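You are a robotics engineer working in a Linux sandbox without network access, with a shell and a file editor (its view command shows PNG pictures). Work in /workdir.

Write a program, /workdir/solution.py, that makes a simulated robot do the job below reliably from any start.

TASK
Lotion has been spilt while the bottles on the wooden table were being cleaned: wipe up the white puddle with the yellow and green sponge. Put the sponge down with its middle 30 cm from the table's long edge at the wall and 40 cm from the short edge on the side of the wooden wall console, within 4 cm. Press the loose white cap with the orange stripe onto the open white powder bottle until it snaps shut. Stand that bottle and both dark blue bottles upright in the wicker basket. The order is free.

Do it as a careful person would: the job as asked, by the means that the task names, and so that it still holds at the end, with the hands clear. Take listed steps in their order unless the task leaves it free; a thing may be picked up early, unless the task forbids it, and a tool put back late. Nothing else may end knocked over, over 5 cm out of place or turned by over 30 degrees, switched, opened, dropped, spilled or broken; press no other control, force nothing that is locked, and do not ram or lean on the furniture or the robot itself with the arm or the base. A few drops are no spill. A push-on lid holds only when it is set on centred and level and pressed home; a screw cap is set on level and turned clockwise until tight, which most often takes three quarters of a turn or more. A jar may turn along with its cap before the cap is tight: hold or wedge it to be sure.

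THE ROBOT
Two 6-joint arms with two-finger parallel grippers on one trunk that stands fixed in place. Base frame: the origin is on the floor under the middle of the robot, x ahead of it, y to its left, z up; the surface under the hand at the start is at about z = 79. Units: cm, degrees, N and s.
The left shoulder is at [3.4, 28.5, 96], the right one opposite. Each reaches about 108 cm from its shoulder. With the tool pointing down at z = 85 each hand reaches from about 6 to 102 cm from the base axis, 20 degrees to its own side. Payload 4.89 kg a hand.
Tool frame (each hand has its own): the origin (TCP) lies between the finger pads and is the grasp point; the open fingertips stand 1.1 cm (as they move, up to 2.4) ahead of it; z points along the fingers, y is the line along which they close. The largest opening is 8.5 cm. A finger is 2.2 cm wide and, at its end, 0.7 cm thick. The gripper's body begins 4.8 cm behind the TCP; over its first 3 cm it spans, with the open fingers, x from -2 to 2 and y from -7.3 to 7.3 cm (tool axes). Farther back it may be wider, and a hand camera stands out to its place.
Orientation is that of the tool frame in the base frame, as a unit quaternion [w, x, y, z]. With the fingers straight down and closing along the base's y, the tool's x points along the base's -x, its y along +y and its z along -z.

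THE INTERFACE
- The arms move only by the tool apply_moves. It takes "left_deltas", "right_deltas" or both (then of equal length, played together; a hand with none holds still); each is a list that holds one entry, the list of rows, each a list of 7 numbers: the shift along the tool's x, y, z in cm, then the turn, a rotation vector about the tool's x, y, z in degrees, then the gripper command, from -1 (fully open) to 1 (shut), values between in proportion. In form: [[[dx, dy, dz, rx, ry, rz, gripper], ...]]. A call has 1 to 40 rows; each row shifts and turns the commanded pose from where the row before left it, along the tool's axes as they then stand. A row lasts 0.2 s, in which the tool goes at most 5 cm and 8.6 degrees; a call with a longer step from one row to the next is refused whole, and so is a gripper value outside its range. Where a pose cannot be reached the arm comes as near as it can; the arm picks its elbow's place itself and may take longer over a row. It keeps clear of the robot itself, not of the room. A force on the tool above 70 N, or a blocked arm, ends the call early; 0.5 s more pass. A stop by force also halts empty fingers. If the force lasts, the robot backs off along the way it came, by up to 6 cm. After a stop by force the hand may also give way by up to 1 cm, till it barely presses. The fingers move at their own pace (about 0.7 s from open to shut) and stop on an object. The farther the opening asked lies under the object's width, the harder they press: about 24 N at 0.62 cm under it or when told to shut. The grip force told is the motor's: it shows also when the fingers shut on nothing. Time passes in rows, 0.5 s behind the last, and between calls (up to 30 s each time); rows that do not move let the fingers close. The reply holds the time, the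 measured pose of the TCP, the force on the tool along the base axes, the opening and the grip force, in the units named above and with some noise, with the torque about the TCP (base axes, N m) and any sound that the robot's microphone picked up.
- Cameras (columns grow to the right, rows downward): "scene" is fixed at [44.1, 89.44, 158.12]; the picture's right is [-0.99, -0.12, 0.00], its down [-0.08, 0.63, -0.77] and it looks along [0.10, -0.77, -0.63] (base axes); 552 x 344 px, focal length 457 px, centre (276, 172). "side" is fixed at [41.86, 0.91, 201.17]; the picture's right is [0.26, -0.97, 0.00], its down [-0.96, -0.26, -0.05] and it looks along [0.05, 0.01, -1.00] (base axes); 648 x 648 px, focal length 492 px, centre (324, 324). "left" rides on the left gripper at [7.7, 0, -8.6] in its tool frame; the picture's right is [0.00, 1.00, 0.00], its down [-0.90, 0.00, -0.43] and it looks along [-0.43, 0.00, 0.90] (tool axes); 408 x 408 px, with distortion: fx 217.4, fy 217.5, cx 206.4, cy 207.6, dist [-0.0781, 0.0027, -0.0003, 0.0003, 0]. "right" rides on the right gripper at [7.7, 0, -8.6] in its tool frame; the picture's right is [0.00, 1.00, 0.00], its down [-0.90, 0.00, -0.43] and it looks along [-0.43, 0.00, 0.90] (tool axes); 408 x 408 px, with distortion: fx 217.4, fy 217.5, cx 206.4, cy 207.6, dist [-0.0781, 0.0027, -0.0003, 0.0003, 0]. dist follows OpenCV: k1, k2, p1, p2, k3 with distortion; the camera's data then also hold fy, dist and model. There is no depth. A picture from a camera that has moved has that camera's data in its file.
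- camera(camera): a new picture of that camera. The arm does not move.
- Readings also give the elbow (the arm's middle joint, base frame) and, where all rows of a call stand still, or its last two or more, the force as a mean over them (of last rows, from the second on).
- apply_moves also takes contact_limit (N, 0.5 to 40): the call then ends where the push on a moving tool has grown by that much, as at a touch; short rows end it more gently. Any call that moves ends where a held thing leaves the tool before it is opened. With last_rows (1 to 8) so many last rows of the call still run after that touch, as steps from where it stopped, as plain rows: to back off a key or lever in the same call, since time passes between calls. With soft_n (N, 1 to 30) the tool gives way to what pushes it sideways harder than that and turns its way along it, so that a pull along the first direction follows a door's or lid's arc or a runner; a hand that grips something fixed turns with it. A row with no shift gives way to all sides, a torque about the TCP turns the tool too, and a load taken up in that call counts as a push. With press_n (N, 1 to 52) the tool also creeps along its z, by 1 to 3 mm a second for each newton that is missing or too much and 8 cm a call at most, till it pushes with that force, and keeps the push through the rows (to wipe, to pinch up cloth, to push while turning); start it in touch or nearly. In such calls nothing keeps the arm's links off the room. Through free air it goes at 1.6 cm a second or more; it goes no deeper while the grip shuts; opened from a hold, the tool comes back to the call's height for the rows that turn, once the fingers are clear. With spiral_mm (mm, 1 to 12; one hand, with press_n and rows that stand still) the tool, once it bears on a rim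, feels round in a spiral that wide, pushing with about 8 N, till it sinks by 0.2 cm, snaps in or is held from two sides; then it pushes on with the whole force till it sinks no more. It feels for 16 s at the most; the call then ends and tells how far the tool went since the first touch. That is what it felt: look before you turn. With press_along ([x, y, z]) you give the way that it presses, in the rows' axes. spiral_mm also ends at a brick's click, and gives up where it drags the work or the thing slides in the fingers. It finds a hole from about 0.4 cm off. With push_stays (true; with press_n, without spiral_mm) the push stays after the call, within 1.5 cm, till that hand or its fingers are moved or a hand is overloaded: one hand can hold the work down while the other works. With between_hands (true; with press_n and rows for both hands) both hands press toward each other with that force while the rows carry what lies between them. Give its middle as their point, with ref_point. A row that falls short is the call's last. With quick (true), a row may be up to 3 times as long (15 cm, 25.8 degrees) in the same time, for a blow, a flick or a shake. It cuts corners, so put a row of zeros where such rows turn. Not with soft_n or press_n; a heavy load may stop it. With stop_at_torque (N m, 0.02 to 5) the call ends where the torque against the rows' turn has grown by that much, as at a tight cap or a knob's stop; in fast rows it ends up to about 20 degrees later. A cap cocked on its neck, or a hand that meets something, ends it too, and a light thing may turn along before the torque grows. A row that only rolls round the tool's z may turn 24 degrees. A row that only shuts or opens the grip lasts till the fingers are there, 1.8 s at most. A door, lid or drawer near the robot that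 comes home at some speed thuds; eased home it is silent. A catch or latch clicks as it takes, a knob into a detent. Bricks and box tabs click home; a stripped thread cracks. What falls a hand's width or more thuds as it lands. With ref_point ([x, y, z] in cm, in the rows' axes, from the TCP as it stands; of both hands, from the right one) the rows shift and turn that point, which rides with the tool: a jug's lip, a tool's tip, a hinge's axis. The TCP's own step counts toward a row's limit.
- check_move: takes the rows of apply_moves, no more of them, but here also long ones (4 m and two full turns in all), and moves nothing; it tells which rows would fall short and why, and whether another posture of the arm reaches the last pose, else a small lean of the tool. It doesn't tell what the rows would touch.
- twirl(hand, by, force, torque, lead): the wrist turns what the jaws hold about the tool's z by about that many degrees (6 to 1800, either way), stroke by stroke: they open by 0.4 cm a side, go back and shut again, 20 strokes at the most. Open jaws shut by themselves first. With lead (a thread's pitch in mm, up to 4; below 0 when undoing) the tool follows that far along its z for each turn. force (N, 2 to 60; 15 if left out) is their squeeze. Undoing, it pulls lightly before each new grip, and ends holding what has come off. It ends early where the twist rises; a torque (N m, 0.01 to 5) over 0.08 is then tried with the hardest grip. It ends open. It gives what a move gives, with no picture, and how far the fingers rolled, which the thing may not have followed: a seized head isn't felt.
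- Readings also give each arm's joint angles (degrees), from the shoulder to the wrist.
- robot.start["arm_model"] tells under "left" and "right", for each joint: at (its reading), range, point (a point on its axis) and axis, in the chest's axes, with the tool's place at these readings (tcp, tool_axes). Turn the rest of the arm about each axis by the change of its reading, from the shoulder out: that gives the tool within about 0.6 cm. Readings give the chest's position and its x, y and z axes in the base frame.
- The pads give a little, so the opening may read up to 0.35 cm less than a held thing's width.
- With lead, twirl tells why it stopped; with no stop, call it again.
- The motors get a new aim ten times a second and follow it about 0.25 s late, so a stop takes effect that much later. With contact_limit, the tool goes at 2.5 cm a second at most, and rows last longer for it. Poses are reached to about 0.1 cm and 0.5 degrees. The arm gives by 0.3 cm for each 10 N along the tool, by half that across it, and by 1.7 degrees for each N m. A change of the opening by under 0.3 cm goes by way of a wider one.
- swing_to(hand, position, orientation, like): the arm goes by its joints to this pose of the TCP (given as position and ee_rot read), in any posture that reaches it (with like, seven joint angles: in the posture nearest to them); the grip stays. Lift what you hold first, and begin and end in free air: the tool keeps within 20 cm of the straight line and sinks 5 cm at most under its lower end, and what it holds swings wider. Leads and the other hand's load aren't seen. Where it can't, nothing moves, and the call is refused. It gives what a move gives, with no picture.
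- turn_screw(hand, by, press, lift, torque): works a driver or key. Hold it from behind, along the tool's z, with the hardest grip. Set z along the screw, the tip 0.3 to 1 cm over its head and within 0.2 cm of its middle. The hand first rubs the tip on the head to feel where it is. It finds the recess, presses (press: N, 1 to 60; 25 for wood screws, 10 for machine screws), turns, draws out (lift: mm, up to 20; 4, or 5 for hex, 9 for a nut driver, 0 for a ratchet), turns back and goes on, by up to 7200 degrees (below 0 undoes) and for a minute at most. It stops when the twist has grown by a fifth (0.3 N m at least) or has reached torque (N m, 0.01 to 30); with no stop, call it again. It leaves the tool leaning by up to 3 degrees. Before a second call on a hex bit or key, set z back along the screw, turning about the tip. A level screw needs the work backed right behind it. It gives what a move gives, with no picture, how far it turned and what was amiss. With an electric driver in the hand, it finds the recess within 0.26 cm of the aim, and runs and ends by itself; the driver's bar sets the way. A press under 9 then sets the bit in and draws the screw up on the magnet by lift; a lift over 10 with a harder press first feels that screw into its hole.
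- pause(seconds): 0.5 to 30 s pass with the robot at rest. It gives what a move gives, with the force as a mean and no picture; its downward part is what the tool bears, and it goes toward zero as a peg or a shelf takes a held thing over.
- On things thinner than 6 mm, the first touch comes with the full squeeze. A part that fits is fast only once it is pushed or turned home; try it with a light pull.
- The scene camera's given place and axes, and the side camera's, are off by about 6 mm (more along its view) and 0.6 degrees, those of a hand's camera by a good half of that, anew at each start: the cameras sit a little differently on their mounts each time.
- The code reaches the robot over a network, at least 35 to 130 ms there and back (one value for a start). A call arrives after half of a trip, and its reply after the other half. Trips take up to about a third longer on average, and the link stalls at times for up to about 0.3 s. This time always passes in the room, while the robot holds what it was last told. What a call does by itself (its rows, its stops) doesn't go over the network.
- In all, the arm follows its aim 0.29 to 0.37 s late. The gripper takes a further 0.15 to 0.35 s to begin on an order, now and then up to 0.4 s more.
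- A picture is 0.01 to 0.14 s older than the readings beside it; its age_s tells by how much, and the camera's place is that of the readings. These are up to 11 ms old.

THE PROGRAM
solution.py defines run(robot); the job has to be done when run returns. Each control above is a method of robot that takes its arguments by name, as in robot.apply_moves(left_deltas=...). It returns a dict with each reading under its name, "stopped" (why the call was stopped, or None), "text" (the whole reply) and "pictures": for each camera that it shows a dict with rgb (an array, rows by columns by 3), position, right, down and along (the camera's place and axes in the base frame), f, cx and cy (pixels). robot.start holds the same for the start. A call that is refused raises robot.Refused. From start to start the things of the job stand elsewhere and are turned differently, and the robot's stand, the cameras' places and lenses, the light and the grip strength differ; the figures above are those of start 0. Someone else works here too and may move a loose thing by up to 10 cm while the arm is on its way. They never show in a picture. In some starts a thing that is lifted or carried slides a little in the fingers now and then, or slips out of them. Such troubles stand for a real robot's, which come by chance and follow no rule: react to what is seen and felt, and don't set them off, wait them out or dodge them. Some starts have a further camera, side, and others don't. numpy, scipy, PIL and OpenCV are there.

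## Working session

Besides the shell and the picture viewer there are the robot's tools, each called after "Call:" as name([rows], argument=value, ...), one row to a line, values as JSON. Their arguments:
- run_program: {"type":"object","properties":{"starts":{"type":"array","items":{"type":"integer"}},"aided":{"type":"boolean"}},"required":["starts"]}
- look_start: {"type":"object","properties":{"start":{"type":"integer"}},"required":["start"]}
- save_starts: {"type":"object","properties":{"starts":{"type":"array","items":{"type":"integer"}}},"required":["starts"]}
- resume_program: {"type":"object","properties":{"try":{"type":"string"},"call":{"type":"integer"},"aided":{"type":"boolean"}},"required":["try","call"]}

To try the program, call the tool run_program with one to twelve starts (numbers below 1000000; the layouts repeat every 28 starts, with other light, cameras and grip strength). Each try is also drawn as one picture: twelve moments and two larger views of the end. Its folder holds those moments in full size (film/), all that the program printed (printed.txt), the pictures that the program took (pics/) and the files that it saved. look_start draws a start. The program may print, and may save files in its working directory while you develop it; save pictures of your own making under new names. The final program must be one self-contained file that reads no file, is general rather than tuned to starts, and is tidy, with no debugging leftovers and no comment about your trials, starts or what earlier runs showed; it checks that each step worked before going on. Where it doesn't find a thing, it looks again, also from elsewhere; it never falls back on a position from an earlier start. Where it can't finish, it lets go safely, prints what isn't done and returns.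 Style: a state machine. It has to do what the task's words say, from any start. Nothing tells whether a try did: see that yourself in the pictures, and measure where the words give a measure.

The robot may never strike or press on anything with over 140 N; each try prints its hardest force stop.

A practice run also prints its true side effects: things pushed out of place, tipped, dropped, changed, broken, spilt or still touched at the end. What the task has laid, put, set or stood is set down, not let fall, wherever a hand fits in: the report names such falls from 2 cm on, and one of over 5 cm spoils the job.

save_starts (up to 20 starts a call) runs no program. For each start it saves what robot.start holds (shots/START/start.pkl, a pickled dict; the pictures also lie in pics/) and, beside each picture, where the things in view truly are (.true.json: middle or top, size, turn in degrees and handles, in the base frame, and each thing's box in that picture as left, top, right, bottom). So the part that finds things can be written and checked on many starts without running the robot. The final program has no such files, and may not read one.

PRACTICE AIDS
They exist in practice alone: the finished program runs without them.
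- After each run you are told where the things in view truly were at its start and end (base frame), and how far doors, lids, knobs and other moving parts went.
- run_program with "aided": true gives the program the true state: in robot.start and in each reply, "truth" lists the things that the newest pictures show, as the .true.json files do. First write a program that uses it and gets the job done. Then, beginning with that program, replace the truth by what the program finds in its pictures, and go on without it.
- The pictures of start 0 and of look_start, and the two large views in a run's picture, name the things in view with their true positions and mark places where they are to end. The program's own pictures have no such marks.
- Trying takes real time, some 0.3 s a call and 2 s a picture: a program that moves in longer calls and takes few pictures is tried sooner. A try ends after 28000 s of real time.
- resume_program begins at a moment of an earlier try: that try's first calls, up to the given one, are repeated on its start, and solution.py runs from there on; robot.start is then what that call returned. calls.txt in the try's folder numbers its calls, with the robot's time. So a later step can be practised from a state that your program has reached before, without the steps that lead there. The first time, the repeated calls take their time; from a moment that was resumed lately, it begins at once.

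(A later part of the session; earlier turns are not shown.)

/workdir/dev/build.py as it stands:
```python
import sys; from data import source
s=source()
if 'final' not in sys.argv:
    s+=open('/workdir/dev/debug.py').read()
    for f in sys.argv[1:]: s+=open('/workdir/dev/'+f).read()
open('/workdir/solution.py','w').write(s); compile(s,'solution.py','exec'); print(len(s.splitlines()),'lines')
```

```bash
cd /workdir/dev; cat src/60_plan.py
```

```text
# ------------------------------------------------------------------ planning

Load = namedtuple("Load", "name shape hold")
Grasp = namedtuple("Grasp", "cost name hand pose width")
Plan = namedtuple("Plan", "cost grasp spot")
HAND_BALLS = np.array([[0, 0, -1, 5.5], [0, 0, -7, 7.5], [7.5, 0, -10, 3.5], [0, 0, -12, 5.5]])
APPROACH, LIFT = 7.0, 3.0
ROW_SHIFT, ROW_TURN, ROW_JOINT = 4.4, 7.5, 11.0
NARROW, WIDE, ROUND = (0, 180), (90, 270), range(0, 360, 15)
LEANS = (0, 15, 30, 45, 55, 65, -20, -40, -55)

# Where to take each shape: the width between the fingers, then height, azimuths, tilts, how far the TCP
# stays back from the shape's axis, and a cost. The powder bottle is held on its shoulder's edge, since a
# pad that ends just under that edge hooks into it.
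GRIPS = {
    BLUE: [(4.1, 17.5, NARROW, LEANS, 0.0, 0.0), (4.1, 18.4, ROUND, LEANS, 0.0, 0.5),
           (4.1, 18.2, ROUND, (55, 65, -55, -65), 0.8, 2.0), (7.7, 10.5, WIDE, (55, 65, -55, -65), 0.4, 5.0),
           (4.4, 10.5, NARROW, (55, 65, -55, -65), 1.0, 5.0)],
    POWDER: [(4.1, 12.2, np.add(NARROW, skew), LEANS, 0.0, abs(skew) / 12) for skew in (0, -12, 12, -24, 24)]
    + [(7.0, 12.2, WIDE, LEANS, 0.0, 2.5), (7.0, 8.0, WIDE, (55, 65, -55, -65), 0.4, 3.0),
       (4.1, 8.0, NARROW, (55, 65, -55, -65), 1.0, 4.0)],
    CAP: [(4.1, 3.2, np.add(NARROW, skew), (0, 15, 30, -15, -30), 0.0, abs(skew) / 6) for skew in (0, -15, 15)]
    + [(7.0, 2.8, WIDE, (0, 15, 30, -15, -30), 0.0, 4.0), (7.0, 2.0, WIDE, (45, 135, -45, -135), 0.8, 0.0),
       (4.1, 2.4, NARROW, (45, -45), 1.0, 0.0)],
    SPONGE: [(6.4, 2.8, NARROW, (0, 15, 30, -15, -30), 0.0, 0.0), (6.4, 1.6, NARROW, (45, -45), 1.5, 0.0)],
}
GRIPS[CAPPED] = GRIPS[POWDER] + [(4.1, 13.0, NARROW, LEANS, 0.0, 1.0)]


@functools.lru_cache(maxsize=None)
def grips(shape):
    """For each width of a grip on this shape, the tool poses in the shape's frame and their costs."""
    ways, level = {}, 1.0 if shape.height > 10 else 30.0
    for width, height, azimuths, tilts, back, cost in GRIPS[shape]:
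        for azimuth, tilt in itertools.product(azimuths, tilts):
            ways.setdefault(width, []).append((backed(tool_pose(height * UP, azimuth, tilt), back),
                                               cost + level * (min(abs(tilt), 65) / 55) ** 2 + (tilt < 0)))
    return {width: [np.array(column) for column in zip(*rows)] for width, rows in ways.items()}


def open_gap(width):
    """The opening with which the fingers come to a thing of this width, and leave it."""
    return min(width + 2.8, OPEN)


def shut_gap(shape, width):
    """The opening to ask for so as to hold a thing; the soft sponge is only squeezed a little."""
    return 0.67 * width if shape is SPONGE else 0.0


def backed(poses, distance):
    """Tool poses drawn back along their own z."""
    return poses @ frame(np.eye(3), [0, 0, -distance])


def raised(poses, height):
    return frame(np.eye(3), height * UP) @ poses


class Planner:
    """Finds grasps, places and paths that keep the arm clear of everything in the world."""

    def __init__(self, world, tools):
        self.world, self.tools = world, tools
        self.random = np.random.default_rng(0)
        self.failures = []

    def park(self, hand):
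        """A pose as far out of the other arm's way as the arm can swing, with the table in the camera's view."""
        places = np.array([[52, 42, 134], [56, 54, 130], [52, 64, 128], [45, 66, 124], [38, 70, 122]])
        poses = tool_pose(places * [1, SIDE[hand], 1], np.full(len(places), -40.0 * SIDE[hand]), 10.0)
        far_off = tool_pose([30.0, -80.0 * SIDE[hand], 120.0], 0.0)
        room = np.minimum.accumulate(self.slack(hand, poses, other=far_off))
        return poses[np.flatnonzero(room >= min(room[0], 1.0))[-1]]

    def slack(self, hand, poses, gap=OPEN, load=None, target=None, skip=None, other=None):
        """For each pose, the room (cm) beyond the least that is allowed; -inf where it is out of reach.

        The fingers may come close to the target and the load may touch it; the skipped thing does not count.
        Until the table is mapped, the fingers stay above the tallest things and the links above the basket.
        """
        _, good, links = solve_arm(hand, poses)
        out = np.full(len(poses), -np.inf)
        if not good.any():
            return out
        world, poses = self.world, poses[good]
        centres, radii = link_balls(links)
        centres = centres[good]
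        fingers = apply(poses, gripper_points(round(gap, 1)))
        skip = (load.name if load else skip,)
        if world.clutter is None:
            off_front = np.maximum(centres[..., ::2] * [-1, 1] - [-FRONT_X, TABLE_Z + BASKET.height], 0)
            rooms = [fingers[..., 2] - TABLE_Z - TALLEST, np.linalg.norm(off_front, axis=-1) - radii - 0.5]
        else:
            rooms = [np.minimum(world.distance(centres, skip, 12.0), world.table.distance(centres)) - radii - 1.0,
                     world.distance(fingers, skip + (target,)) - 0.6,
                     4 * (world.table.distance(fingers + (1.0 if load else 0.3) * UP) - 0.4)]
        if target is not None:
            rooms.append(4 * (world.things[target].distance(fingers) - 0.2))
        balls = HAND_BALLS
        if load:
            skin = apply(poses @ load.hold, load.shape.skin)
            rooms += [world.distance(skin, skip + (target,)) - 0.3, world.table.distance(skin + 3 * UP) - 0.3,
                      np.where(skin[..., 2] < TABLE_Z - 1, -1.0, 3.0)]
            axis = apply(load.hold, np.outer([0.2, 0.5, 0.8], UP) * load.shape.height)
            balls = np.vstack([balls, np.append(axis, np.full((3, 1), 4.5), 1)])
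        own = apply(poses, balls[:, :3])
        apart = np.linalg.norm(own[:, :, None] - centres[:, None, :23], axis=-1) - balls[:, 3, None] - radii[:23]
        rooms.append(apart.min(2) - 1.0)
        idle = other_hand(hand)
        other = self.tools[idle] if other is None else other
        their, their_radii = link_balls(solve_arm(idle, other[None])[2])
        their = np.vstack([their[0], apply(other, HAND_BALLS[:, :3]), *world.fixed_cameras])
        their_radii = np.concatenate([their_radii, HAND_BALLS[:, 3], np.ones(len(world.fixed_cameras))])
        apart = np.linalg.norm(np.concatenate([centres, own], 1)[:, :, None] - their, axis=-1)
        rooms.append((apart - their_radii).min(2) - np.append(radii, balls[:, 3]) - 3.0)
        out[good] = np.min([room.min(1) for room in rooms], 0)
        return out

    @staticmethod
    def strain(hand, poses):
        """A cost that grows toward the joints' limits and into the other arm's half of the table."""
        joints = solve_arm(hand, poses)[0]
        spare = np.minimum(joints - JOINT_LOW, JOINT_HIGH - joints)
        crossing = np.maximum(-SIDE[hand] * poses[:, 1, 3], 0) / 30
        return (np.maximum(1 - spare / 25, 0) ** 2).sum(1) * 2 + (joints[:, 5] / 200) ** 2 + crossing

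    def sweep(self, hand, stages, cost, limit):
        """Rank candidates that each pass through several stages (poses, options of slack) of a move."""
        alive = np.ones(len(cost), bool)
        for poses, _ in stages:
            alive &= solve_arm(hand, poses)[1]
        cost = cost + np.max([self.strain(hand, poses) for poses, _ in stages], 0)
        order, ranked = np.flatnonzero(alive)[np.argsort(cost[alive])], []
        other = self.park(other_hand(hand))
        for start in range(0, len(order), 40):
            batch, least = order[start:start + 40], 3.0
            for poses, options in stages:
                if len(batch):
                    least = np.minimum(least, self.slack(hand, poses[batch], other=other, **options))
                    batch, least = batch[least >= 0], least[least >= 0]
            ranked += [(cost[k] + 0.8 * max(2.2 - room, 0) ** 2, k) for k, room in zip(batch, np.atleast_1d(least))]
            if len(ranked) >= limit and sorted(ranked)[limit - 1][0] <= cost[order[start:start + 41][-1]] + 0.3:
                break
        return sorted(ranked)[:limit]

    def grasps(self, name, limit=12):
        """Ways to take a thing and lift it, the best first.

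        A way costs more if the thing's weight would twist it in the fingers, or if one like it has failed.
        """
        thing, found = self.world.things[name], []
        for width, (poses, cost) in grips(thing.shape).items():
            poses = thing.pose @ poses
            cost = cost + 0.8 * np.abs((np.cross(thing.middle - poses[:, :3, 3], UP) * poses[:, :3, 1]).sum(1))
            stages = [(backed(poses, share * APPROACH), dict(gap=open_gap(width), target=name))
                      for share in (0, 0.4, 1)]
            stages += [(raised(poses, height), dict(gap=width, skip=name)) for height in (0, LIFT)]
            for hand in HANDS:
                doubt = sum(1.5 + 4 * ((poses[:, :3, :3] * failed.pose[:3, :3]).sum((1, 2)) > 2.8)
                            for failed in self.failures if (failed.name, failed.hand) == (name, hand))
                found += [Grasp(total, name, hand, poses[k], width)
                          for total, k in self.sweep(hand, stages, cost + doubt, limit)]
        return sorted(found, key=lambda grasp: grasp.cost)

    def hover(self, shape, spot):
        """How high over its spot a load waits for the last look: clear of the basket's rim, if it is to go in."""
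        inside = self.world.in_basket(Thing(shape, spot))
        return max(TABLE_Z + BASKET.height + 3.5 - spot[2, 3] if inside else 0, 4.0)

    def placing(self, hand, load, width, spots):
        """The cost and tool pose of the best way to leave the load at one of the spots (poses, costs)."""
        if not len(spots[0]):
            return np.inf, None
        poses, hover = spots[0] @ inverse(load.hold), self.hover(load.shape, spots[0][0])
        onto = "powder bottle" if spots[0][0][2, 3] > TABLE_Z + SHOULDER - 1 else None
        stages = [(raised(poses, share * hover), dict(gap=width, load=load, target=onto))
                  for share in (0, 0.3, 0.65, 1)]
        stages += [(backed(poses, distance), dict(gap=open_gap(width), skip=load.name, target=onto))
                   for distance in (0, APPROACH)]
        ranked = self.sweep(hand, stages, spots[1], 1)
        return (ranked[0][0], poses[ranked[0][1]]) if ranked else (np.inf, None)

    def lookout(self, hand, load, gap, pose):
        """A pose over and beside the one for capping, from which the hand's camera sees past the cap."""
        poses = np.array([raised(pose, height) @ frame(np.eye(3), [-shift, 0, 0])
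                          for shift in (6, 4, 2, 0) for height in (5, 8, 11, 4)])
        return poses[np.argmax(np.minimum(self.slack(hand, poses, gap, load), 1.0))]

    def transfer(self, name, spots):
        """The best way to bring a thing to one of the spots: its whole cost, the grasp and the spot."""
        thing, best = self.world.things[name], Plan(np.inf, None, None)
        for grasp in self.grasps(name):
            if grasp.cost >= best.cost:
                break
            load = Load(name, thing.shape, inverse(grasp.pose) @ thing.pose)
            cost, pose = self.placing(grasp.hand, load, grasp.width, spots)
            if grasp.cost + cost < best.cost:
                best = Plan(grasp.cost + cost, grasp, pose @ load.hold)
        return best

    def can_cap(self, spot):
        """Whether the cap could be put on if the powder bottle stood at this spot."""
        things, name = self.world.things, "powder bottle"
        standing, things[name] = things[name], Thing(POWDER, spot)
        plan = self.transfer("cap", seats(things[name]))
        things[name] = standing
        return plan.grasp is not None

    def stroke(self, hand, load, gap, patch):
        """Tool poses that wipe over these points in widening circles, or None if there is no room for that."""
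        angles = np.arange(0.0, 1441, 30)
        spiral = np.minimum(angles / 230, 1)[:, None] * turn(2, angles)[:, :, 0]
        spots = sponge_spots((patch.min(0) + patch.max(0)) / 2)[0]
        overhang = [np.maximum(np.abs(apply(inverse(spot), patch)) - SPONGE.half, 0).max() for spot in spots]
        poses = spots @ inverse(load.hold)
        cost = overhang + np.array([gulf(self.tools[hand], pose)[1] for pose in poses]) / 120
        for radius in (2.0, 1.2):
            stages = [(frame(np.eye(3), shift) @ poses, dict(gap=gap, load=load))
                      for shift in (*(radius * spiral[-12::2]), 4 * UP)]
            for _, k in self.sweep(hand, stages, cost, 1):
                return frame(np.eye(3), radius * spiral) @ poses[k]
        return None

    def route(self, hand, goal, gap=OPEN, load=None, start=None, other=None):
        """Poses, one for each row, that lead to the goal through free air; None if no way is found."""
        start = self.tools[hand] if start is None else start
        first, last = polar(hand, start), polar(hand, goal)
        last[3] = first[3] + wrap(last[3] - first[3])
        ends = self.slack(hand, np.array([start, goal]), gap, load, other=other)
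        best = (np.inf, None)
        for count, corners in enumerate(self.detours(first, last)):
            if count >= 24 and best[1] is not None:
                break
            knots = np.vstack([np.linspace(a, b, int(stride(a, b) * 2.5) + 2)[:-1]
                               for a, b in zip(corners, corners[1:])] + [corners[-1]])
            poses = cartesian(hand, knots)
            joints, good, _ = solve_arm(hand, poses)
            gone = np.append(0, np.cumsum(np.maximum(stride(knots[:-1], knots[1:]),
                                                     np.abs(np.diff(joints, axis=0)).max(1) / ROW_JOINT)))
            if not good[gone > 0.5].all() or np.diff(gone).max() > 2.5 or gone[-1] >= best[0]:
                continue
            room = self.slack(hand, poses, gap, load, other=other)
            room[~good] = 0
            leaving = np.logical_and.accumulate(room < 0) * min(ends[0] - 0.4, 0)
            if (room < np.minimum(leaving, ends[1] - 0.1 + gone[-1] - gone)).any():
                continue
            cost = gone[-1] + len(corners) + 1.5 * np.trapezoid(np.maximum(3 - room, 0) ** 2, gone)
            if cost < best[0]:
                best = (cost, (knots, gone, room))
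        return None if best[1] is None else cartesian(hand, paced(*best[1], 0.75 if load else 1.0))

    def detours(self, first, last):
        """Corner lists of paths to try: straight, over the top, and then by way of random places."""
        others = last - [0, 0, 0, 360 * np.sign(last[3] - first[3]), 0, 0]
        for end in (last, others):
            yield [first, end]
        for rise, radius, end in itertools.product((0, 6, 12, 19, 27), (110, 85), (last, others)):
            height = min(first[2], end[2]) + rise if rise else max(first[2], end[2])
            yield [first] + [np.array([min(p[0], radius), p[1], max(p[2], height), *p[3:]]) for p in (first, end)] + [end]
        for _ in range(500):
            end = last if self.random.random() < 0.7 else others
            vias = [p + [-self.random.uniform(0, 6), 0, self.random.uniform(0, 20), 0, 0, 0] for p in (first, end)]
            middle = first + (end - first) * self.random.random(6)
            middle[[0, 2]] = self.random.uniform(35, 85), self.random.uniform(100, 135)
            yield [first, vias[0], middle, vias[1], end]


def polar(hand, pose):
    """A tool pose as radius and bearing from the arm's base, height, azimuth, tilt and roll."""
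    offset = pose[:3, 3] - arm_base(hand)
    return np.array([np.hypot(*offset[:2]), heading(offset), pose[2, 3], *tool_angles(pose)])


def cartesian(hand, knots):
    radius, bearing, height, azimuth, tilt, roll = knots.T
    level = arm_base(hand)[:2] + radius[:, None] * turn(2, bearing)[:, :2, 0]
    return tool_pose(np.append(level, height[:, None], 1), azimuth, tilt, roll)


def stride(a, b):
    """How many rows at full pace lie between polar poses."""
    d = b - a
    shift = np.sqrt(d[..., 0] ** 2 + (np.radians(d[..., 1]) * np.maximum(a[..., 0], b[..., 0])) ** 2 + d[..., 2] ** 2)
    return np.maximum(shift / ROW_SHIFT, np.linalg.norm(d[..., 3:], axis=-1) / ROW_TURN)


def paced(knots, gone, room, top):
    """One knot for each row: slow at the ends, in corners and where there is little room."""
    keep = np.append(True, np.diff(gone) > 1e-6)
    knots, gone, room = knots[keep], gone[keep], room[keep]
    if len(knots) < 3:
        return knots[-1:]
    steps = np.diff(gone)
    ways = np.diff(knots, axis=0) * [1, 1.2, 1, 0.3, 0.4, 0.4]
    ways /= np.linalg.norm(ways, axis=1, keepdims=True)
    pace = np.clip(0.3 + 0.15 * room, 0.25, top)
    pace[1:-1] = np.minimum(pace[1:-1], np.clip((ways[1:] * ways[:-1]).sum(1), 0.45, 1) ** 2)
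    pace[[0, -1]] = 0.15
    pace = np.sqrt((pace ** 2 + 0.4 * np.abs(gone[:, None] - gone)).min(1))
    time = np.append(0, np.cumsum(2 * steps / (pace[1:] + pace[:-1])))
    ticks = np.linspace(0, time[-1], int(np.ceil(time[-1])) + 1)[1:]
    return np.stack([np.interp(ticks, time, column) for column in knots.T], 1)


def basket_spots(world, name):
    """Poses for a bottle standing in the basket, with costs that leave room for the others."""
    basket, shape = world.things["basket"], world.things[name].shape
    inside = [basket.local(thing.middle)[0] for other, thing in world.things.items()
              if other != name and world.in_basket(thing)]
    x, y, yaw = (g.ravel() for g in np.meshgrid([-9.5, -8, -4.5, -1.5, 0, 1.5, 4.5, 8, 9.5], [-2.5, 0, 2.5],
                                                np.arange(0, 360, 15)))
    cost = 0.5 * np.minimum(np.abs(x), np.abs(np.abs(x) - 9)) + 0.1 * np.abs(y) + 0.6 * np.cos(np.radians(yaw)) ** 2
    if shape is not BLUE:
        cost += 0.1 * np.abs(x)
    for taken in inside:
        cost += np.maximum(8.5 - np.abs(x - taken), 0)
    return basket.pose @ frame(turn(2, yaw), np.stack([x, y, 0 * x + BASKET_FLOOR], 1)), cost


def table_spots(world, name, near, rest=UPRIGHT):
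    """Poses for a thing on the open table, with costs that grow with the distance from a point."""
    shape, corners = world.things[name].shape, world.table.outline()
    places = level_grid(corners.min(0), corners.max(0), 4.0).reshape(-1, 3).astype(float)
    room = np.minimum(world.distance(places + 0.4 * UP, (name,), 14.0), world.table.inset(places))
    room = np.minimum(room, np.linalg.norm(places[:, None] - world.spill, axis=2).min(1, initial=20.0))
    cost = 0.04 * np.linalg.norm((places - near)[:, :2], axis=1) + 0.4 * np.maximum(13 - room, 0)
    cost[(room < 6) | np.array([world.ground(place) > TABLE_Z for place in places])] = np.inf
    chosen = [k for k in np.argsort(cost)[:40] if cost[k] < np.inf]
    poses = np.array([resting(shape, *places[k, :2], yaw, rest) for k in chosen for yaw in range(0, 360, 30)])
    poses = poses.reshape(-1, 4, 4)
    return np.vstack([poses, poses @ frame(turn(2, 180), 0)]), np.tile(np.repeat(cost[chosen], 12), 2)


def sponge_spots(point, leeway=0.0):
    """Poses for the sponge flat on the table with its middle over this point or, at a cost, that far from it."""
    places = [point] + [point + leeway * flat(angle) for angle in range(0, 360, 45) if leeway]
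    poses = np.array([resting(SPONGE, *place[:2], yaw) for place in places for yaw in ROUND])
    return poses, 4 * np.linalg.norm((poses[:, :3, 3] - point)[:, :2], axis=1)


def seats(bottle):
    """The two poses of the cap, home on this bottle."""
    return bottle.pose @ frame(turn(2, np.array([0.0, 180.0])), SHOULDER * UP), np.zeros(2)
```

```bash
cd /workdir/dev; cat src/70_body.py src/75_eyes.py; cat debug.py lg.py ed.py h_drop.py
```

```text
# ------------------------------------------------------------------ moving

class Body:
    """Plays moves on the robot and keeps its latest readings."""

    def __init__(self, robot, world):
        self.robot, self.world = robot, world
        self.tools, self.gaps, self.sounds = {}, {}, []
        self.hand, self.load = None, None
        self.note(robot.start)
        self.aims, self.openings = dict(self.tools), dict(self.gaps)
        self.planner = Planner(world, self.tools)

    def note(self, reply):
        self.reply = reply
        for hand in HANDS:
            rotation = Rotation.from_quat(np.roll(reply[hand + "_ee_rot"], -1)).as_matrix()
            self.tools[hand] = frame(rotation, reply[hand + "_position"])
            self.gaps[hand] = reply[hand + "_finger_gap"]
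        self.sounds += re.findall("snap|pop|thud", str(reply.get("heard", "")))
        if self.load:
            self.hold(self.hand, self.load)

    def hold(self, hand, load):
        self.hand, self.load = hand, load
        self.world.things[load.name] = Thing(load.shape, self.tools[hand] @ load.hold)

    def load_of(self, hand):
        return self.load if hand == self.hand else None

    def force(self, hand):
        return np.array(self.reply.get(hand + "_mean force", self.reply[hand + "_force"]), float)

    def laden(self, hand):
        """Whether a bottle's weight hangs on the hand."""
        self.play(hand, [], still=3)
        return self.force(hand)[2] < -1.0

    def gripping(self):
        return self.gaps[self.hand] > 1.0 and self.reply[self.hand + "_grip_force"] > 1.5

    def play(self, hand, poses, still=0, **options):
        """Run through the poses, one a row; tells why the move stopped, or None."""
        aims = [self.aims[hand], *poses]
        aims += aims[-1:] * still
        steps = [inverse(a) @ b for a, b in zip(aims, aims[1:])]
        grip = float(np.clip(1 - 2 * self.openings[hand] / OPEN, -1, 1))
        rows = np.array([[*step[:3, 3], *Rotation.from_matrix(step[:3, :3]).as_rotvec(True), grip] for step in steps])
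        for part in np.array_split(np.arange(len(rows)), (len(rows) + 39) // 40):
            self.note(self.robot.apply_moves(**{hand + "_deltas": [rows[part].tolist()]}, **options))
            stopped = self.reply["stopped"]
            self.aims[hand] = self.tools[hand] if stopped or "press_n" in options else aims[part[-1] + 1]
            if self.load and not self.gripping():
                lost, self.load = self.load, None
                del self.world.things[lost.name]
                raise Dropped(lost.name)
            if stopped:
                return stopped
        return None

    def lines(self, hand, corners, pace=1.0, still=0, **options):
        """Go straight from corner to corner at that many cm a row."""
        poses = []
        for start, goal in zip([self.aims[hand], *corners], corners):
            shift = goal[:3, 3] - start[:3, 3]
            spin = Rotation.from_matrix(start[:3, :3].T @ goal[:3, :3]).as_rotvec(True)
            count = int(max(np.linalg.norm(shift) / pace, np.linalg.norm(spin) / min(3 * pace, ROW_TURN))) + 1
            poses += [frame(start[:3, :3] @ rotation_of(spin * k / count), start[:3, 3] + shift * k / count)
                      for k in range(1, count + 1)]
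        return self.play(hand, poses, still, **options)

    def line(self, hand, goal, pace=1.0, still=0, **options):
        return self.lines(hand, [goal], pace, still, **options)

    def settle(self, hand, goal, within):
        """Make up for the arm's give till the tool is that close to the goal."""
        for _ in range(4):
            distance, angle = gulf(self.tools[hand], goal)
            if distance < within and angle < 8 * within:
                return
            if distance > 4 or angle > 12:
                raise Trouble("the arm fell short")
            self.line(hand, self.aims[hand] @ inverse(self.tools[hand]) @ goal, still=1)

    def travel(self, hand, goal, within=0.7):
        """Go to the goal through free air, with whatever the hand holds."""
        if (gulf(self.tools[hand], goal) < [0.5, 1.0]).all():
            return
        gap = max(self.gaps[hand], self.openings[hand])
        poses = self.planner.route(hand, goal, gap, self.load_of(hand), self.aims[hand])
        if poses is None:
            raise Trouble("no free way for the %s arm" % hand)
        if self.play(hand, poses, still=1):
            raise Trouble("the %s arm was stopped on its way" % hand)
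        self.settle(hand, goal, within)

    def park(self, hand):
        self.travel(hand, self.planner.park(hand))

    def set_gap(self, hand, opening):
        """Open or shut the fingers with the arm at rest."""
        if abs(opening - self.openings[hand]) > 0.2:
            self.openings[hand] = opening
            self.play(hand, [], still=1)

    def let_go(self):
        """Open the fingers round the load, wider if its weight still hangs on them, and draw them off it."""
        hand, self.load = self.hand, None
        for opening in (open_gap(self.gaps[hand]), OPEN):
            self.set_gap(hand, opening)
            if not self.laden(hand):
                break
        self.line(hand, backed(self.aims[hand], APPROACH), 1.0)

    def lower(self):
        """Leave the load on whatever is straight below it."""
        lowest = np.vstack(self.world.things[self.load.name].parts())[:, 2].min()
        self.line(self.hand, raised(self.aims[self.hand], TABLE_Z - 2 - lowest), 0.5, contact_limit=3.5)
        self.let_go()

    def back_off(self, hand):
        """Open the empty fingers and raise them off whatever is near."""
        self.set_gap(hand, OPEN)
        heights = np.arange(1.0, 11)
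        way_up = np.array([raised(self.aims[hand], height) for height in heights])
        room = self.planner.slack(hand, np.vstack([self.aims[hand][None], way_up]))
        free = np.logical_and.accumulate(room[1:] > min(room[0], 0) - 0.5)
        if free.any():
            self.line(hand, way_up[free][-1])


# ------------------------------------------------------------------ seeing

WANTED = {"basket": BASKET, "blue bottle": BLUE, "other blue bottle": BLUE, "powder bottle": POWDER,
          "green bottle": GREEN, "cap": CAP, "sponge": SPONGE}
TIPPED = (FLAT, EDGE, *LEANING)
FALLEN = {BLUE: TIPPED, POWDER: TIPPED, CAPPED: TIPPED, GREEN: (FLAT,), CAP: (FLAT, EDGE), SPONGE: (FLAT,)}
GOOD_FIT = 0.62

# The left hand camera's place, azimuth and tilt for the views of a survey.
HIGH_VIEWS = (((40, 27, 137), 0, -12), ((64, 22, 132), 0, 8), ((75, 20, 124), -60, -5), ((79, 48, 128), -90, 0))
LOW_VIEWS = (((44, 74, 114), -80, 35),)


def viewpoint(hand, place, azimuth, tilt):
    """Tool pose that puts the left hand's camera at this place, or the right one's at its mirror image."""
    pose = tool_pose(np.array(place) * [1, SIDE[hand], 1], azimuth * SIDE[hand], tilt)
    return pose @ frame(np.eye(3), -CAMERA_IN_TOOL)


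class Eyes:
    """Takes pictures and keeps the world in step with them."""

    def __init__(self, robot, world, body):
        self.robot, self.world, self.body = robot, world, body
        self.fixed = [camera for camera in robot.start["pictures"] if camera not in HANDS]
        world.fixed_cameras = [robot.start["pictures"][camera]["position"] for camera in self.fixed]
        self.mounts = {camera: np.zeros(6) for camera in (*HANDS, *self.fixed)}
        self.shapes = dict(WANTED)
        self.calibrated = False

    def snap(self, *cameras):
        body, views = self.body, []
        carried = [self.world.things[body.load.name]] if body.load else []
        for camera in cameras:
            picture = self.robot.camera(camera=camera)["pictures"][camera]
            views.append(View(camera, picture, self.mounts[camera], body.tools, body.gaps, carried))
        return views

    def look(self, hand):
        """Fresh pictures from the hand and the fixed cameras, with the world brought up to date."""
        views = self.snap(*self.fixed, hand)
        self.update(views)
        return views

    def update(self, views):
        """Follow the things that are no longer where they were; one that cannot be followed is a Trouble."""
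        world, load = self.world, self.body.load
        for name in [name for name in world.things if name not in world.lost and not (load and name == load.name)]:
            thing, others = world.things[name], world.others(name)
            rating = rate(thing, views, world, others)
            if rating.count < 25 or rating.share >= GOOD_FIT:
                continue
            found, better = search(thing.shape, views, world, others, near=thing.middle) if thing.upright else (thing, rating)
            if better.share >= max(GOOD_FIT, rating.share + 0.15) and better.count >= 25:
                world.things[name] = found
            elif missing(thing, views, world, others):
                world.lost.add(name)
                raise Trouble("the %s is not where it was" % name)

    def sharpen(self, name, views):
        """Refine a thing at rest on close pictures, and rate it there."""
        world, thing, others = self.world, self.world.things[name], self.world.others(name)
        spread = ON_GROUND if abs(wrap(thing.lean, 90)) < 0.1 else PROPPED
        world.things[name] = fit(thing, views, world, others, spread / 4)
        return rate(world.things[name], views, world, others)

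    def check_load(self, views):
        """Find how the load sits in the fingers now; it may have slid down, or swung round the pads."""
        body, world = self.body, self.world
        tool, thing, others = body.tools[body.hand], world.things[body.load.name], world.others(body.load.name)
        best = (-1.0, thing)
        for swing, drop in itertools.product((0, 20, -20, 40, -40, 60, -60), (0, 1.5, 3)):
            pose = raised(tool @ frame(turn(1, swing), 0) @ body.load.hold, -drop)
            across = np.cross(tool[:3, 1], pose[:3, 2])
            axes = np.stack([across / np.linalg.norm(across), tool[:3, 1], pose[:3, 2]], 1)
            found = fit(Thing(thing.shape, pose), views, world, others, IN_HAND, axes, held=True)
            merit = rate(found, views, world, others, held=True).share - 0.12 * bool(swing or drop)
            best = max(best, (merit, found), key=lambda pair: pair[0])
            if best[0] > 0.72:
                break
        body.hold(body.hand, body.load._replace(hold=inverse(tool) @ best[1].pose))
        return best[0]

    def tour(self, viewpoints, shift):
        """Pictures from those of the viewpoints that each hand can reach; the hands end parked."""
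        body, views = self.body, []
        for hand in HANDS:
            for place, azimuth, tilt in viewpoints:
                pose = viewpoint(hand, place + shift, azimuth, tilt)
                if body.planner.slack(hand, pose[None])[0] > 0 and body.planner.route(hand, pose) is not None:
                    body.travel(hand, pose)
                    views += self.snap(hand)
            body.park(hand)
        return views

    def survey(self, round_number):
        """Look over the whole table from many sides, each round from other places, and find everything anew."""
        shift = np.array([[0, 0, 0], [-4, 9, 3], [-3, -7, -2]][round_number % 3])
        for hand in HANDS:
            self.body.set_gap(hand, OPEN)
            self.body.park(hand)
        views = self.tour(HIGH_VIEWS, shift)
        if not self.calibrated:
            self.sketch(views)
        views += self.tour(LOW_VIEWS, shift * UP)
        latest = self.snap(*HANDS, *self.fixed)
        if not self.calibrated:
            self.tune(views + latest)
        latest = [view for view in latest if view.by_hand or view.name in self.fixed]
        self.interpret(views + latest)
        self.update(latest)

    def sketch(self, views):
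        """A first model of the table, good enough to move about in."""
        table = find_table(views)
        if table is None:
            raise Trouble("the table was not found")
        self.world.table = table
        self.find_all(views, 0.4, fallen=False)
        map_clutter(views, self.world)

    def tune(self, views):
        """Work out how the cameras sit on their mounts; a fixed one that disagrees is not used."""
        world = self.world
        calibrate([(name, views) for name in world.things], self.mounts, world)
        for camera in list(self.fixed):
            own = [view for view in views if view.name == camera]
            ratings = [rate(thing, own, world, world.others(name)) for name, thing in world.things.items()]
            if sum(r.share * r.count for r in ratings) < 0.5 * sum(r.count for r in ratings):
                self.fixed.remove(camera)
        for view in views:
            view.masks.clear()
        world.table = find_table(views) or world.table
        self.calibrated = True

    def interpret(self, views):
        self.find_all(views, GOOD_FIT, fallen=True)
        self.check_cap(views)
        puddle = find_puddle(views, self.world)
        if len(puddle) * SPILL_STEP ** 2 > 2:
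            self.world.spill = puddle
        map_clutter(views, self.world)

    def find_all(self, views, least, fallen):
        """Keep the things that the pictures bear out, and search the whole table for the others."""
        world = self.world
        world.lost.clear()
        for name, thing in list(world.things.items()):
            if rate(thing, views, world, world.others(name)).share < 0.8 or name == "cap":
                del world.things[name]
        for name, shape in self.shapes.items():
            if name not in world.things:
                found = search(shape, views, world, world.others())
                if fallen and found[1].share < 0.8 and shape in FALLEN:
                    lying = search(shape, views, world, world.others(), FALLEN[shape])
                    found = lying if lying[1].share > found[1].share + 0.05 else found
                if fallen and shape is CAP and found[0] is not None and abs(found[0].pose[2, 0]) < 0.5:
                    found = turn_over(found[0], views, world, world.others())
                if found[1].share >= least:
                    world.things[name] = found[0]

    def check_cap(self, views):
        """See whether the cap is on the bottle; one that sits there without having snapped is still to be pressed."""
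        world, name = self.world, "powder bottle"
        if name not in world.things:
            return
        pose, others = world.things[name].pose, world.others(name, "cap")
        bare, capped = (rate(Thing(shape, pose), views, world, others).share for shape in (POWDER, CAPPED))
        if self.shapes[name] is CAPPED and bare > capped + 0.04:
            self.shapes.update({name: POWDER, "cap": CAP})
            world.things[name] = Thing(POWDER, pose)
            self.find_all(views, GOOD_FIT, fallen=True)
        elif self.shapes[name] is POWDER and capped > bare + 0.04:
            world.things["cap"] = Thing(CAP, seats(world.things[name])[0][0])




# ================================================================== DEV ONLY
import pickle as _pk, time as _time, traceback as _tb
_log = open("log.txt", "w")
def _say(*a): print(*a, file=_log, flush=True)
def _r(x, n=2): return np.round(np.asarray(x, float), n).tolist()
class _Spy:
    def __init__(s, robot):
        s._r, s.start, s.Refused, s.pics, s.n, s.last, s.job, s.truth = robot, robot.start, robot.Refused, [], 0, robot.start, None, None
    def camera(s, camera):
        r = s._r.camera(camera=camera); s.n += 1
        p = dict(r["pictures"][camera]); p.update(cam=camera, tag=s.n, truth=r.get("truth"), read={k: v for k, v in s.last.items() if k not in ("pictures", "truth", "text", "arm_model")})
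        ok, p["png"] = cv2.imencode(".png", p.pop("rgb"))
        j = s.job
        p["things"] = {n: (t.shape.name, t.pose) for n, t in j.world.things.items()}; p["mount"] = j.eyes.mounts[camera].copy(); p["load"] = j.body.load and j.body.load.name
        s.pics.append(p); s.truth = (s.truth if s.pics[-2:][0]["tag"] == s.n - 1 and s.truth else []) + (r.get("truth") or [])
        _say(s.n, "pic", camera, len(s.pics) - 1)
        return r
    def apply_moves(s, **k):
        r = s.last = s._r.apply_moves(**k); s.n += 1
        h = "left" if "left_deltas" in k else "right"
        _say(s.n, r["time"], h[0], len(k[h + "_deltas"][0]), r[h + "_position"], "F", r.get(h + "_mean force", r[h + "_force"]), "gap", r[h + "_finger_gap"], r[h + "_grip_force"],
             {a: b for a, b in k.items() if "deltas" not in a} or "", (r["stopped"] or "")[:80], r.get("heard", ""))
        return r
def _errs(job, names):
    T = job.body.robot.truth or []
    for n in names:
        t = job.world.things.get(n)
        if t is None: _say("   ", n, "MISSING"); continue
        size = {BLUE: 7.7, POWDER: 7.3, CAPPED: 7.3, CAP: 7.0, BASKET: 34.0, GREEN: 7.4}.get(t.shape)
        c = [x for x in T if "centre" in x and (x.get("size", [0])[0] == size or (t.shape is SPONGE and x["name"] == "sponge"))]
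        m = t.pose[:3, 3] + t.pose[:3, 2] * {BLUE: 9.4, CAPPED: 7.35, GREEN: 8.7}.get(t.shape, t.shape.half[2])
        e = ""
        if c:
            x = min(c, key=lambda x: np.linalg.norm(m - x["centre"])); e = f"err {_r(m - x['centre'])} yaw {wrap(t.yaw - x.get('yaw', t.yaw), 180):.0f} truetilt {x.get('tilt')}"
        _say("   ", n, _r(t.middle, 1), f"yaw {t.yaw:.0f} lean {t.lean:.1f}", e)
def _wrap(cls, name, after=None, show=True):
    f = getattr(cls, name)
    def g(self, *a, **k):
        if show: _say("==", name, self.task.name if cls is Job and self.task else "")
        try: out = f(self, *a, **k)
        except Trouble as t: _say("!!", name, t); raise
        if after: after(self, out, *a)
        return out
    g.__name__ = name; setattr(cls, name, g)
for _n in ("survey", "take", "put", "cap", "wipe", "recover", "seat_cap"):
    if hasattr(Job, _n): _wrap(Job, _n)
_wrap(Job, "choose", lambda s, o: s.task and _say("   plan", s.task.name, s.task.state.__name__, s.grasp.hand, _r(s.grasp.cost, 1), _r(tool_angles(s.grasp.pose), 0), s.grasp.width), False)
_wrap(Eyes, "interpret", lambda s, o, v: (_errs(s.robot.job, s.shapes), _say("    table", _r(s.world.table.pose[:2, 3]), "spill", len(s.world.spill), s.fixed, {k: _r(m, 1) for k, m in s.mounts.items() if k in HANDS})), False)
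_wrap(Eyes, "sharpen", lambda s, o, n, v: (_say("    close", _r(o)), _errs(s.robot.job, [n])), False)
_wrap(Eyes, "check_load", lambda s, o, v: (_say("    load", _r(o)), _errs(s.robot.job, [s.body.load.name])), False)
_wrap(Job, "inspect", lambda s, o, *a: _say("    traces", len(o), len(o) and _r(o.mean(0), 1)), False)
def run(robot):
    spy = _Spy(robot); job = spy.job = Job(spy); t0 = _time.process_time()
    try:
        if "HOOK" in globals(): HOOK(job)
        else: job.run()
    finally:
        _pk.dump(spy.pics, open("pics.pkl", "wb")); print("calls", spy.n, "t", spy.last["time"], "cpu", round(_time.process_time() - t0))
"short log: python lg.py START [from]"
import sys,glob,re
for s in sys.argv[1:]:
    d=sorted(glob.glob(f'/workdir/runs/*_start{s}'))[-1]; print('####',d[-12:]); insurvey=False
    for i,l in enumerate(open(d+'/log.txt').read().splitlines(),1):
        if l.startswith('=='): insurvey='survey' in l
        m=re.search(r'lean ([\d.]+) err (\[.*\]) yaw (\S+) truetilt (\S+)',l)
        odd=(m and (abs(float(m[1])-float(m[4].replace('None','0')))>8 or max(map(abs,eval(m[2])))>1.0 or (insurvey and float(m[1])>1))) or 'MISSING' in l
        low=re.match(r'    (close \[|load )([-\d.]+)',l)
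        if l.startswith(('!!','   plan','== survey')) or odd or (low and float(low[2])<0.6) or re.search('70 N|thud|pop|blocked',l) or ('traces' in l and 'traces 0' not in l): print(i,l[:170])
import glob
def sub(n,a,b,cnt=1):
    f=glob.glob(f'/workdir/dev/src/{n}_*.py')[0]; s=open(f).read()
    assert a in s,('NOT FOUND',n,a[:60]); open(f,'w').write(s.replace(a,b) if cnt==0 else s.replace(a,b,cnt))
def between(n,a,b,new):
    f=glob.glob(f'/workdir/dev/src/{n}_*.py')[0]; s=open(f).read()
    i=s.index(a); j=s.index(b,i+1) if b else len(s); open(f,'w').write(s[:i]+new+s[j:])

def HOOK(job):
    b = job.body; R = b.robot
    rng = np.random.default_rng(int(abs(R.start["pictures"]["scene"]["position"][0]) * 1000))
    names = list(rng.choice(["powder bottle", "cap", "blue bottle", "other blue bottle", "sponge"], 2, replace=False, p=[.25, .3, .2, .15, .1]))
    if rng.random() < 0.5:
        job.eyes.fixed.remove("side"); print("no side")
    travel = b.travel
    def dropping(hand, goal, within=0.7):
        if b.load and b.load.name in names:
            names.remove(b.load.name); f = min(rng.uniform(0.15, 1.25), 1)
            poses = b.planner.route(hand, goal, b.gaps[hand], b.load, b.aims[hand]); n = max(int(f * len(poses)), 2)
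            b.play(hand, poses[:max(n - 3, 1)]); print("drop", b.load.name, round(f, 2), _r(job.world.things[b.load.name].middle, 0))
            b.openings[hand] = OPEN; b.play(hand, poses[max(n - 3, 1):n + 2], still=2)
        return travel(hand, goal, within)
    b.travel = dropping
    job.run()
```

```bash
cd /workdir/dev; python build.py final
```

```text
1844 lines
```

Call:
run_program(starts=[300,301,302,304])

```text
start 300: the program ran to its end; ended at 348 s after 190 calls; force stops 0; side effects: none; picture: runs/018_start300/film.png
truly, at the start (base frame, cm): sponge middle [48.5, -18.8, 80.6]; wooden table top [70.0, 5.0, 79.0], turned -90.0 degrees; powder bottle middle [95.5, -12.9, 86.3], turned 22.0 degrees; wicker basket middle [41.5, 25.8, 84.5], turned -87.0 degrees; lotion bottle middle [92.8, 9.1, 88.4], turned 91.0 degrees; lotion bottle middle [90.7, -28.0, 88.4], turned -147.0 degrees; flip lid middle [86.3, 20.2, 96.9], turned to -0.0 degrees (shut 0.0, open 150.0); lotion bottle middle [86.3, 20.2, 87.7], turned -90.0 degrees
truly, at the end (base frame, cm): sponge middle [79.2, -29.6, 80.6]; wooden table top [70.0, 5.0, 79.0], turned -90.0 degrees; powder bottle middle [41.4, 25.4, 87.1], turned 35.0 degrees; wicker basket middle [41.5, 25.8, 84.5], turned -87.0 degrees; lotion bottle middle [42.1, 16.5, 89.2], turned 1.0 degrees; lotion bottle middle [41.5, 35.4, 89.2], turned -1.0 degrees; bottle cap middle [41.5, 35.4, 98.3], turned -1.0 degrees; wipes lid middle [53.9, -57.1, 84.5], turned to 163.2 degrees (shut 0.0, open 172.0)
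truly, parts that move: flip lid turns from 0 (shut) to 150 (open) degrees: -0 at the start, -0 to -0 on the way, -0 at the end; wipes lid turns from 0 (shut) to 172 (open) degrees: 163.2 at the start, 163.2 to 163.2 on the way, 163.2 at the end
The job is done.

start 301: the program ran to its end; ended at 352 s after 199 calls; force stops 0; side effects: none; picture: runs/018_start301/film.png
truly, at the start (base frame, cm): sponge middle [37.8, -10.3, 80.6]; wooden table top [65.0, 10.0, 79.0], turned -90.0 degrees; powder bottle middle [76.1, 17.9, 86.3], turned 159.0 degrees; wicker basket middle [47.8, 27.4, 84.5], turned -154.0 degrees; lotion bottle middle [81.9, 4.6, 88.4], turned -143.0 degrees; lotion bottle middle [85.5, -7.9, 88.4], turned 161.0 degrees; bottle cap middle [85.5, -7.9, 97.5], turned 161.0 degrees; bottle cap middle [81.9, 4.6, 97.5], turned -143.0 degrees; wet wipe middle [50.1, -44.5, 82.6], its own corners [[44.1, -41.8, 81.6], [56.2, -43.2, 81.6], [56.6, -39.7, 82.7], [45.4, -40.7, 83.1]], 47% lying open
truly, at the end (base frame, cm): sponge middle [74.2, -24.7, 80.6]; wooden table top [65.0, 10.0, 79.0], turned -90.0 degrees; powder bottle middle [47.5, 27.4, 87.1], turned 129.0 degrees; wicker basket middle [47.8, 27.4, 84.5], turned -154.0 degrees; lotion bottle middle [39.1, 23.2, 89.2], turned 117.0 degrees; lotion bottle middle [56.4, 31.5, 89.2], turned 114.0 degrees; wipes lid middle [48.9, -52.1, 84.5], turned to 163.2 degrees (shut 0.0, open 172.0)
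truly, parts that move: flip lid turns from 0 (shut) to 150 (open) degrees: -0 at the start, -0 to -0 on the way, -0 at the end; wipes lid turns from 0 (shut) to 172 (open) degrees: 163.2 at the start, 163.2 to 163.2 on the way, 163.2 at the end
The job is done.

start 302: the program ran to its end; ended at 327 s after 185 calls; force stops 0; side effects: none; picture: runs/018_start302/film.png
truly, at the start (base frame, cm): sponge middle [42.1, -22.4, 80.6]; wooden table top [65.0, 15.0, 79.0], turned -90.0 degrees; powder bottle middle [83.0, 30.0, 86.3], turned -161.0 degrees; wicker basket middle [41.7, 32.0, 84.5], turned 157.0 degrees; lotion bottle middle [81.9, 16.8, 88.4], turned 98.0 degrees; lotion bottle middle [90.9, -39.6, 88.4], turned 151.0 degrees; bottle cap middle [81.9, 16.8, 97.5], turned 98.0 degrees; flip lid middle [88.5, 20.8, 96.9], turned to -0.0 degrees (shut 0.0, open 150.0); bottle cap middle [72.0, 12.0, 81.0], turned -90.0 degrees
truly, at the end (base frame, cm): sponge middle [74.6, -19.8, 80.6]; wooden table top [65.0, 15.0, 79.0], turned -90.0 degrees; powder bottle middle [41.8, 31.9, 87.1], turned -112.0 degrees; wicker basket middle [41.7, 32.0, 84.5], turned 157.0 degrees; lotion bottle middle [50.3, 28.1, 89.2], turned 68.0 degrees; lotion bottle middle [32.7, 35.6, 89.2], turned -99.0 degrees; bottle cap middle [50.3, 28.1, 98.3], turned 68.0 degrees; bottle cap middle [32.7, 35.6, 98.3], turned -99.0 degrees; bottle cap middle [41.8, 31.9, 94.8], turned 68.0 degrees
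truly, parts that move: flip lid turns from 0 (shut) to 150 (open) degrees: -0 at the start, -0 to -0 on the way, -0 at the end; wipes lid turns from 0 (shut) to 172 (open) degrees: 163.2 at the start, 163.2 to 163.2 on the way, 163.2 at the end
The job is done.

start 304: the program ran to its end; ended at 363 s after 195 calls; force stops 0; side effects: none; picture: runs/018_start304/film.png
truly, at the start (base frame, cm): sponge middle [43.8, -26.8, 80.6]; wooden table top [60.0, 10.0, 79.0], turned -90.0 degrees; powder bottle middle [78.7, -3.9, 86.3], turned 26.0 degrees; wicker basket middle [35.7, 9.7, 84.5], turned -57.0 degrees; lotion bottle middle [86.3, -28.7, 88.4], turned -31.0 degrees; lotion bottle middle [83.4, -17.3, 88.4], turned 155.0 degrees; wet wipe middle [45.1, -44.5, 82.6], its own corners [[39.1, -41.8, 81.6], [51.2, -43.2, 81.6], [51.6, -39.7, 82.7], [40.4, -40.7, 83.1]], 47% lying open; wet wipe middle [44.6, -46.8, 81.5], its own corners [[38.5, -45.0, 81.6], [50.9, -46.5, 81.6], [51.4, -41.6, 81.4], [39.1, -40.0, 81.4]], 67% lying open; wipes lid middle [43.9, -52.1, 84.5], turned to 163.2 degrees (shut 0.0, open 172.0); wet wipes pack middle [44.7, -45.8, 81.2], turned -7.0 degrees; bottle cap middle [83.4, -17.3, 97.5], turned 155.0 degrees; bottle cap middle [86.3, -28.7, 97.5], turned -31.0 degrees; flip lid middle [83.5, 17.5, 96.9], turned to -0.0 degrees (shut 0.0, open 150.0)
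truly, at the end (base frame, cm): sponge middle [69.8, -24.7, 80.6]; wooden table top [60.0, 10.0, 79.0], turned -90.0 degrees; powder bottle middle [35.9, 9.8, 87.1], turned 34.0 degrees; wicker basket middle [35.7, 9.7, 84.5], turned -57.0 degrees; lotion bottle middle [41.0, 1.6, 89.2], turned 32.0 degrees; lotion bottle middle [30.5, 17.7, 89.2], turned -147.0 degrees; wipes lid middle [43.9, -52.1, 84.5], turned to 163.2 degrees (shut 0.0, open 172.0)
truly, parts that move: wipes lid turns from 0 (shut) to 172 (open) degrees: 163.2 at the start, 163.2 to 163.2 on the way, 163.2 at the end; flip lid turns from 0 (shut) to 150 (open) degrees: -0 at the start, -0 to -0 on the way, -0 at the end
The job is done.
```

```bash
cd /workdir; ls runs/018_start300 runs/018_start300/film; cp solution.py dev/solution_fallback1.py
```

```text
runs/018_start300:
calls.txt
film
film.png
pics
printed.txt
solution.py

runs/018_start300/film:
00_0s.png
01_28s.png
02_58s.png
03_84s.png
04_105s.png
05_130s.png
06_161s.png
07_183s.png
08_212s.png
09_248s.png
10_307s.png
11_348s.png
```

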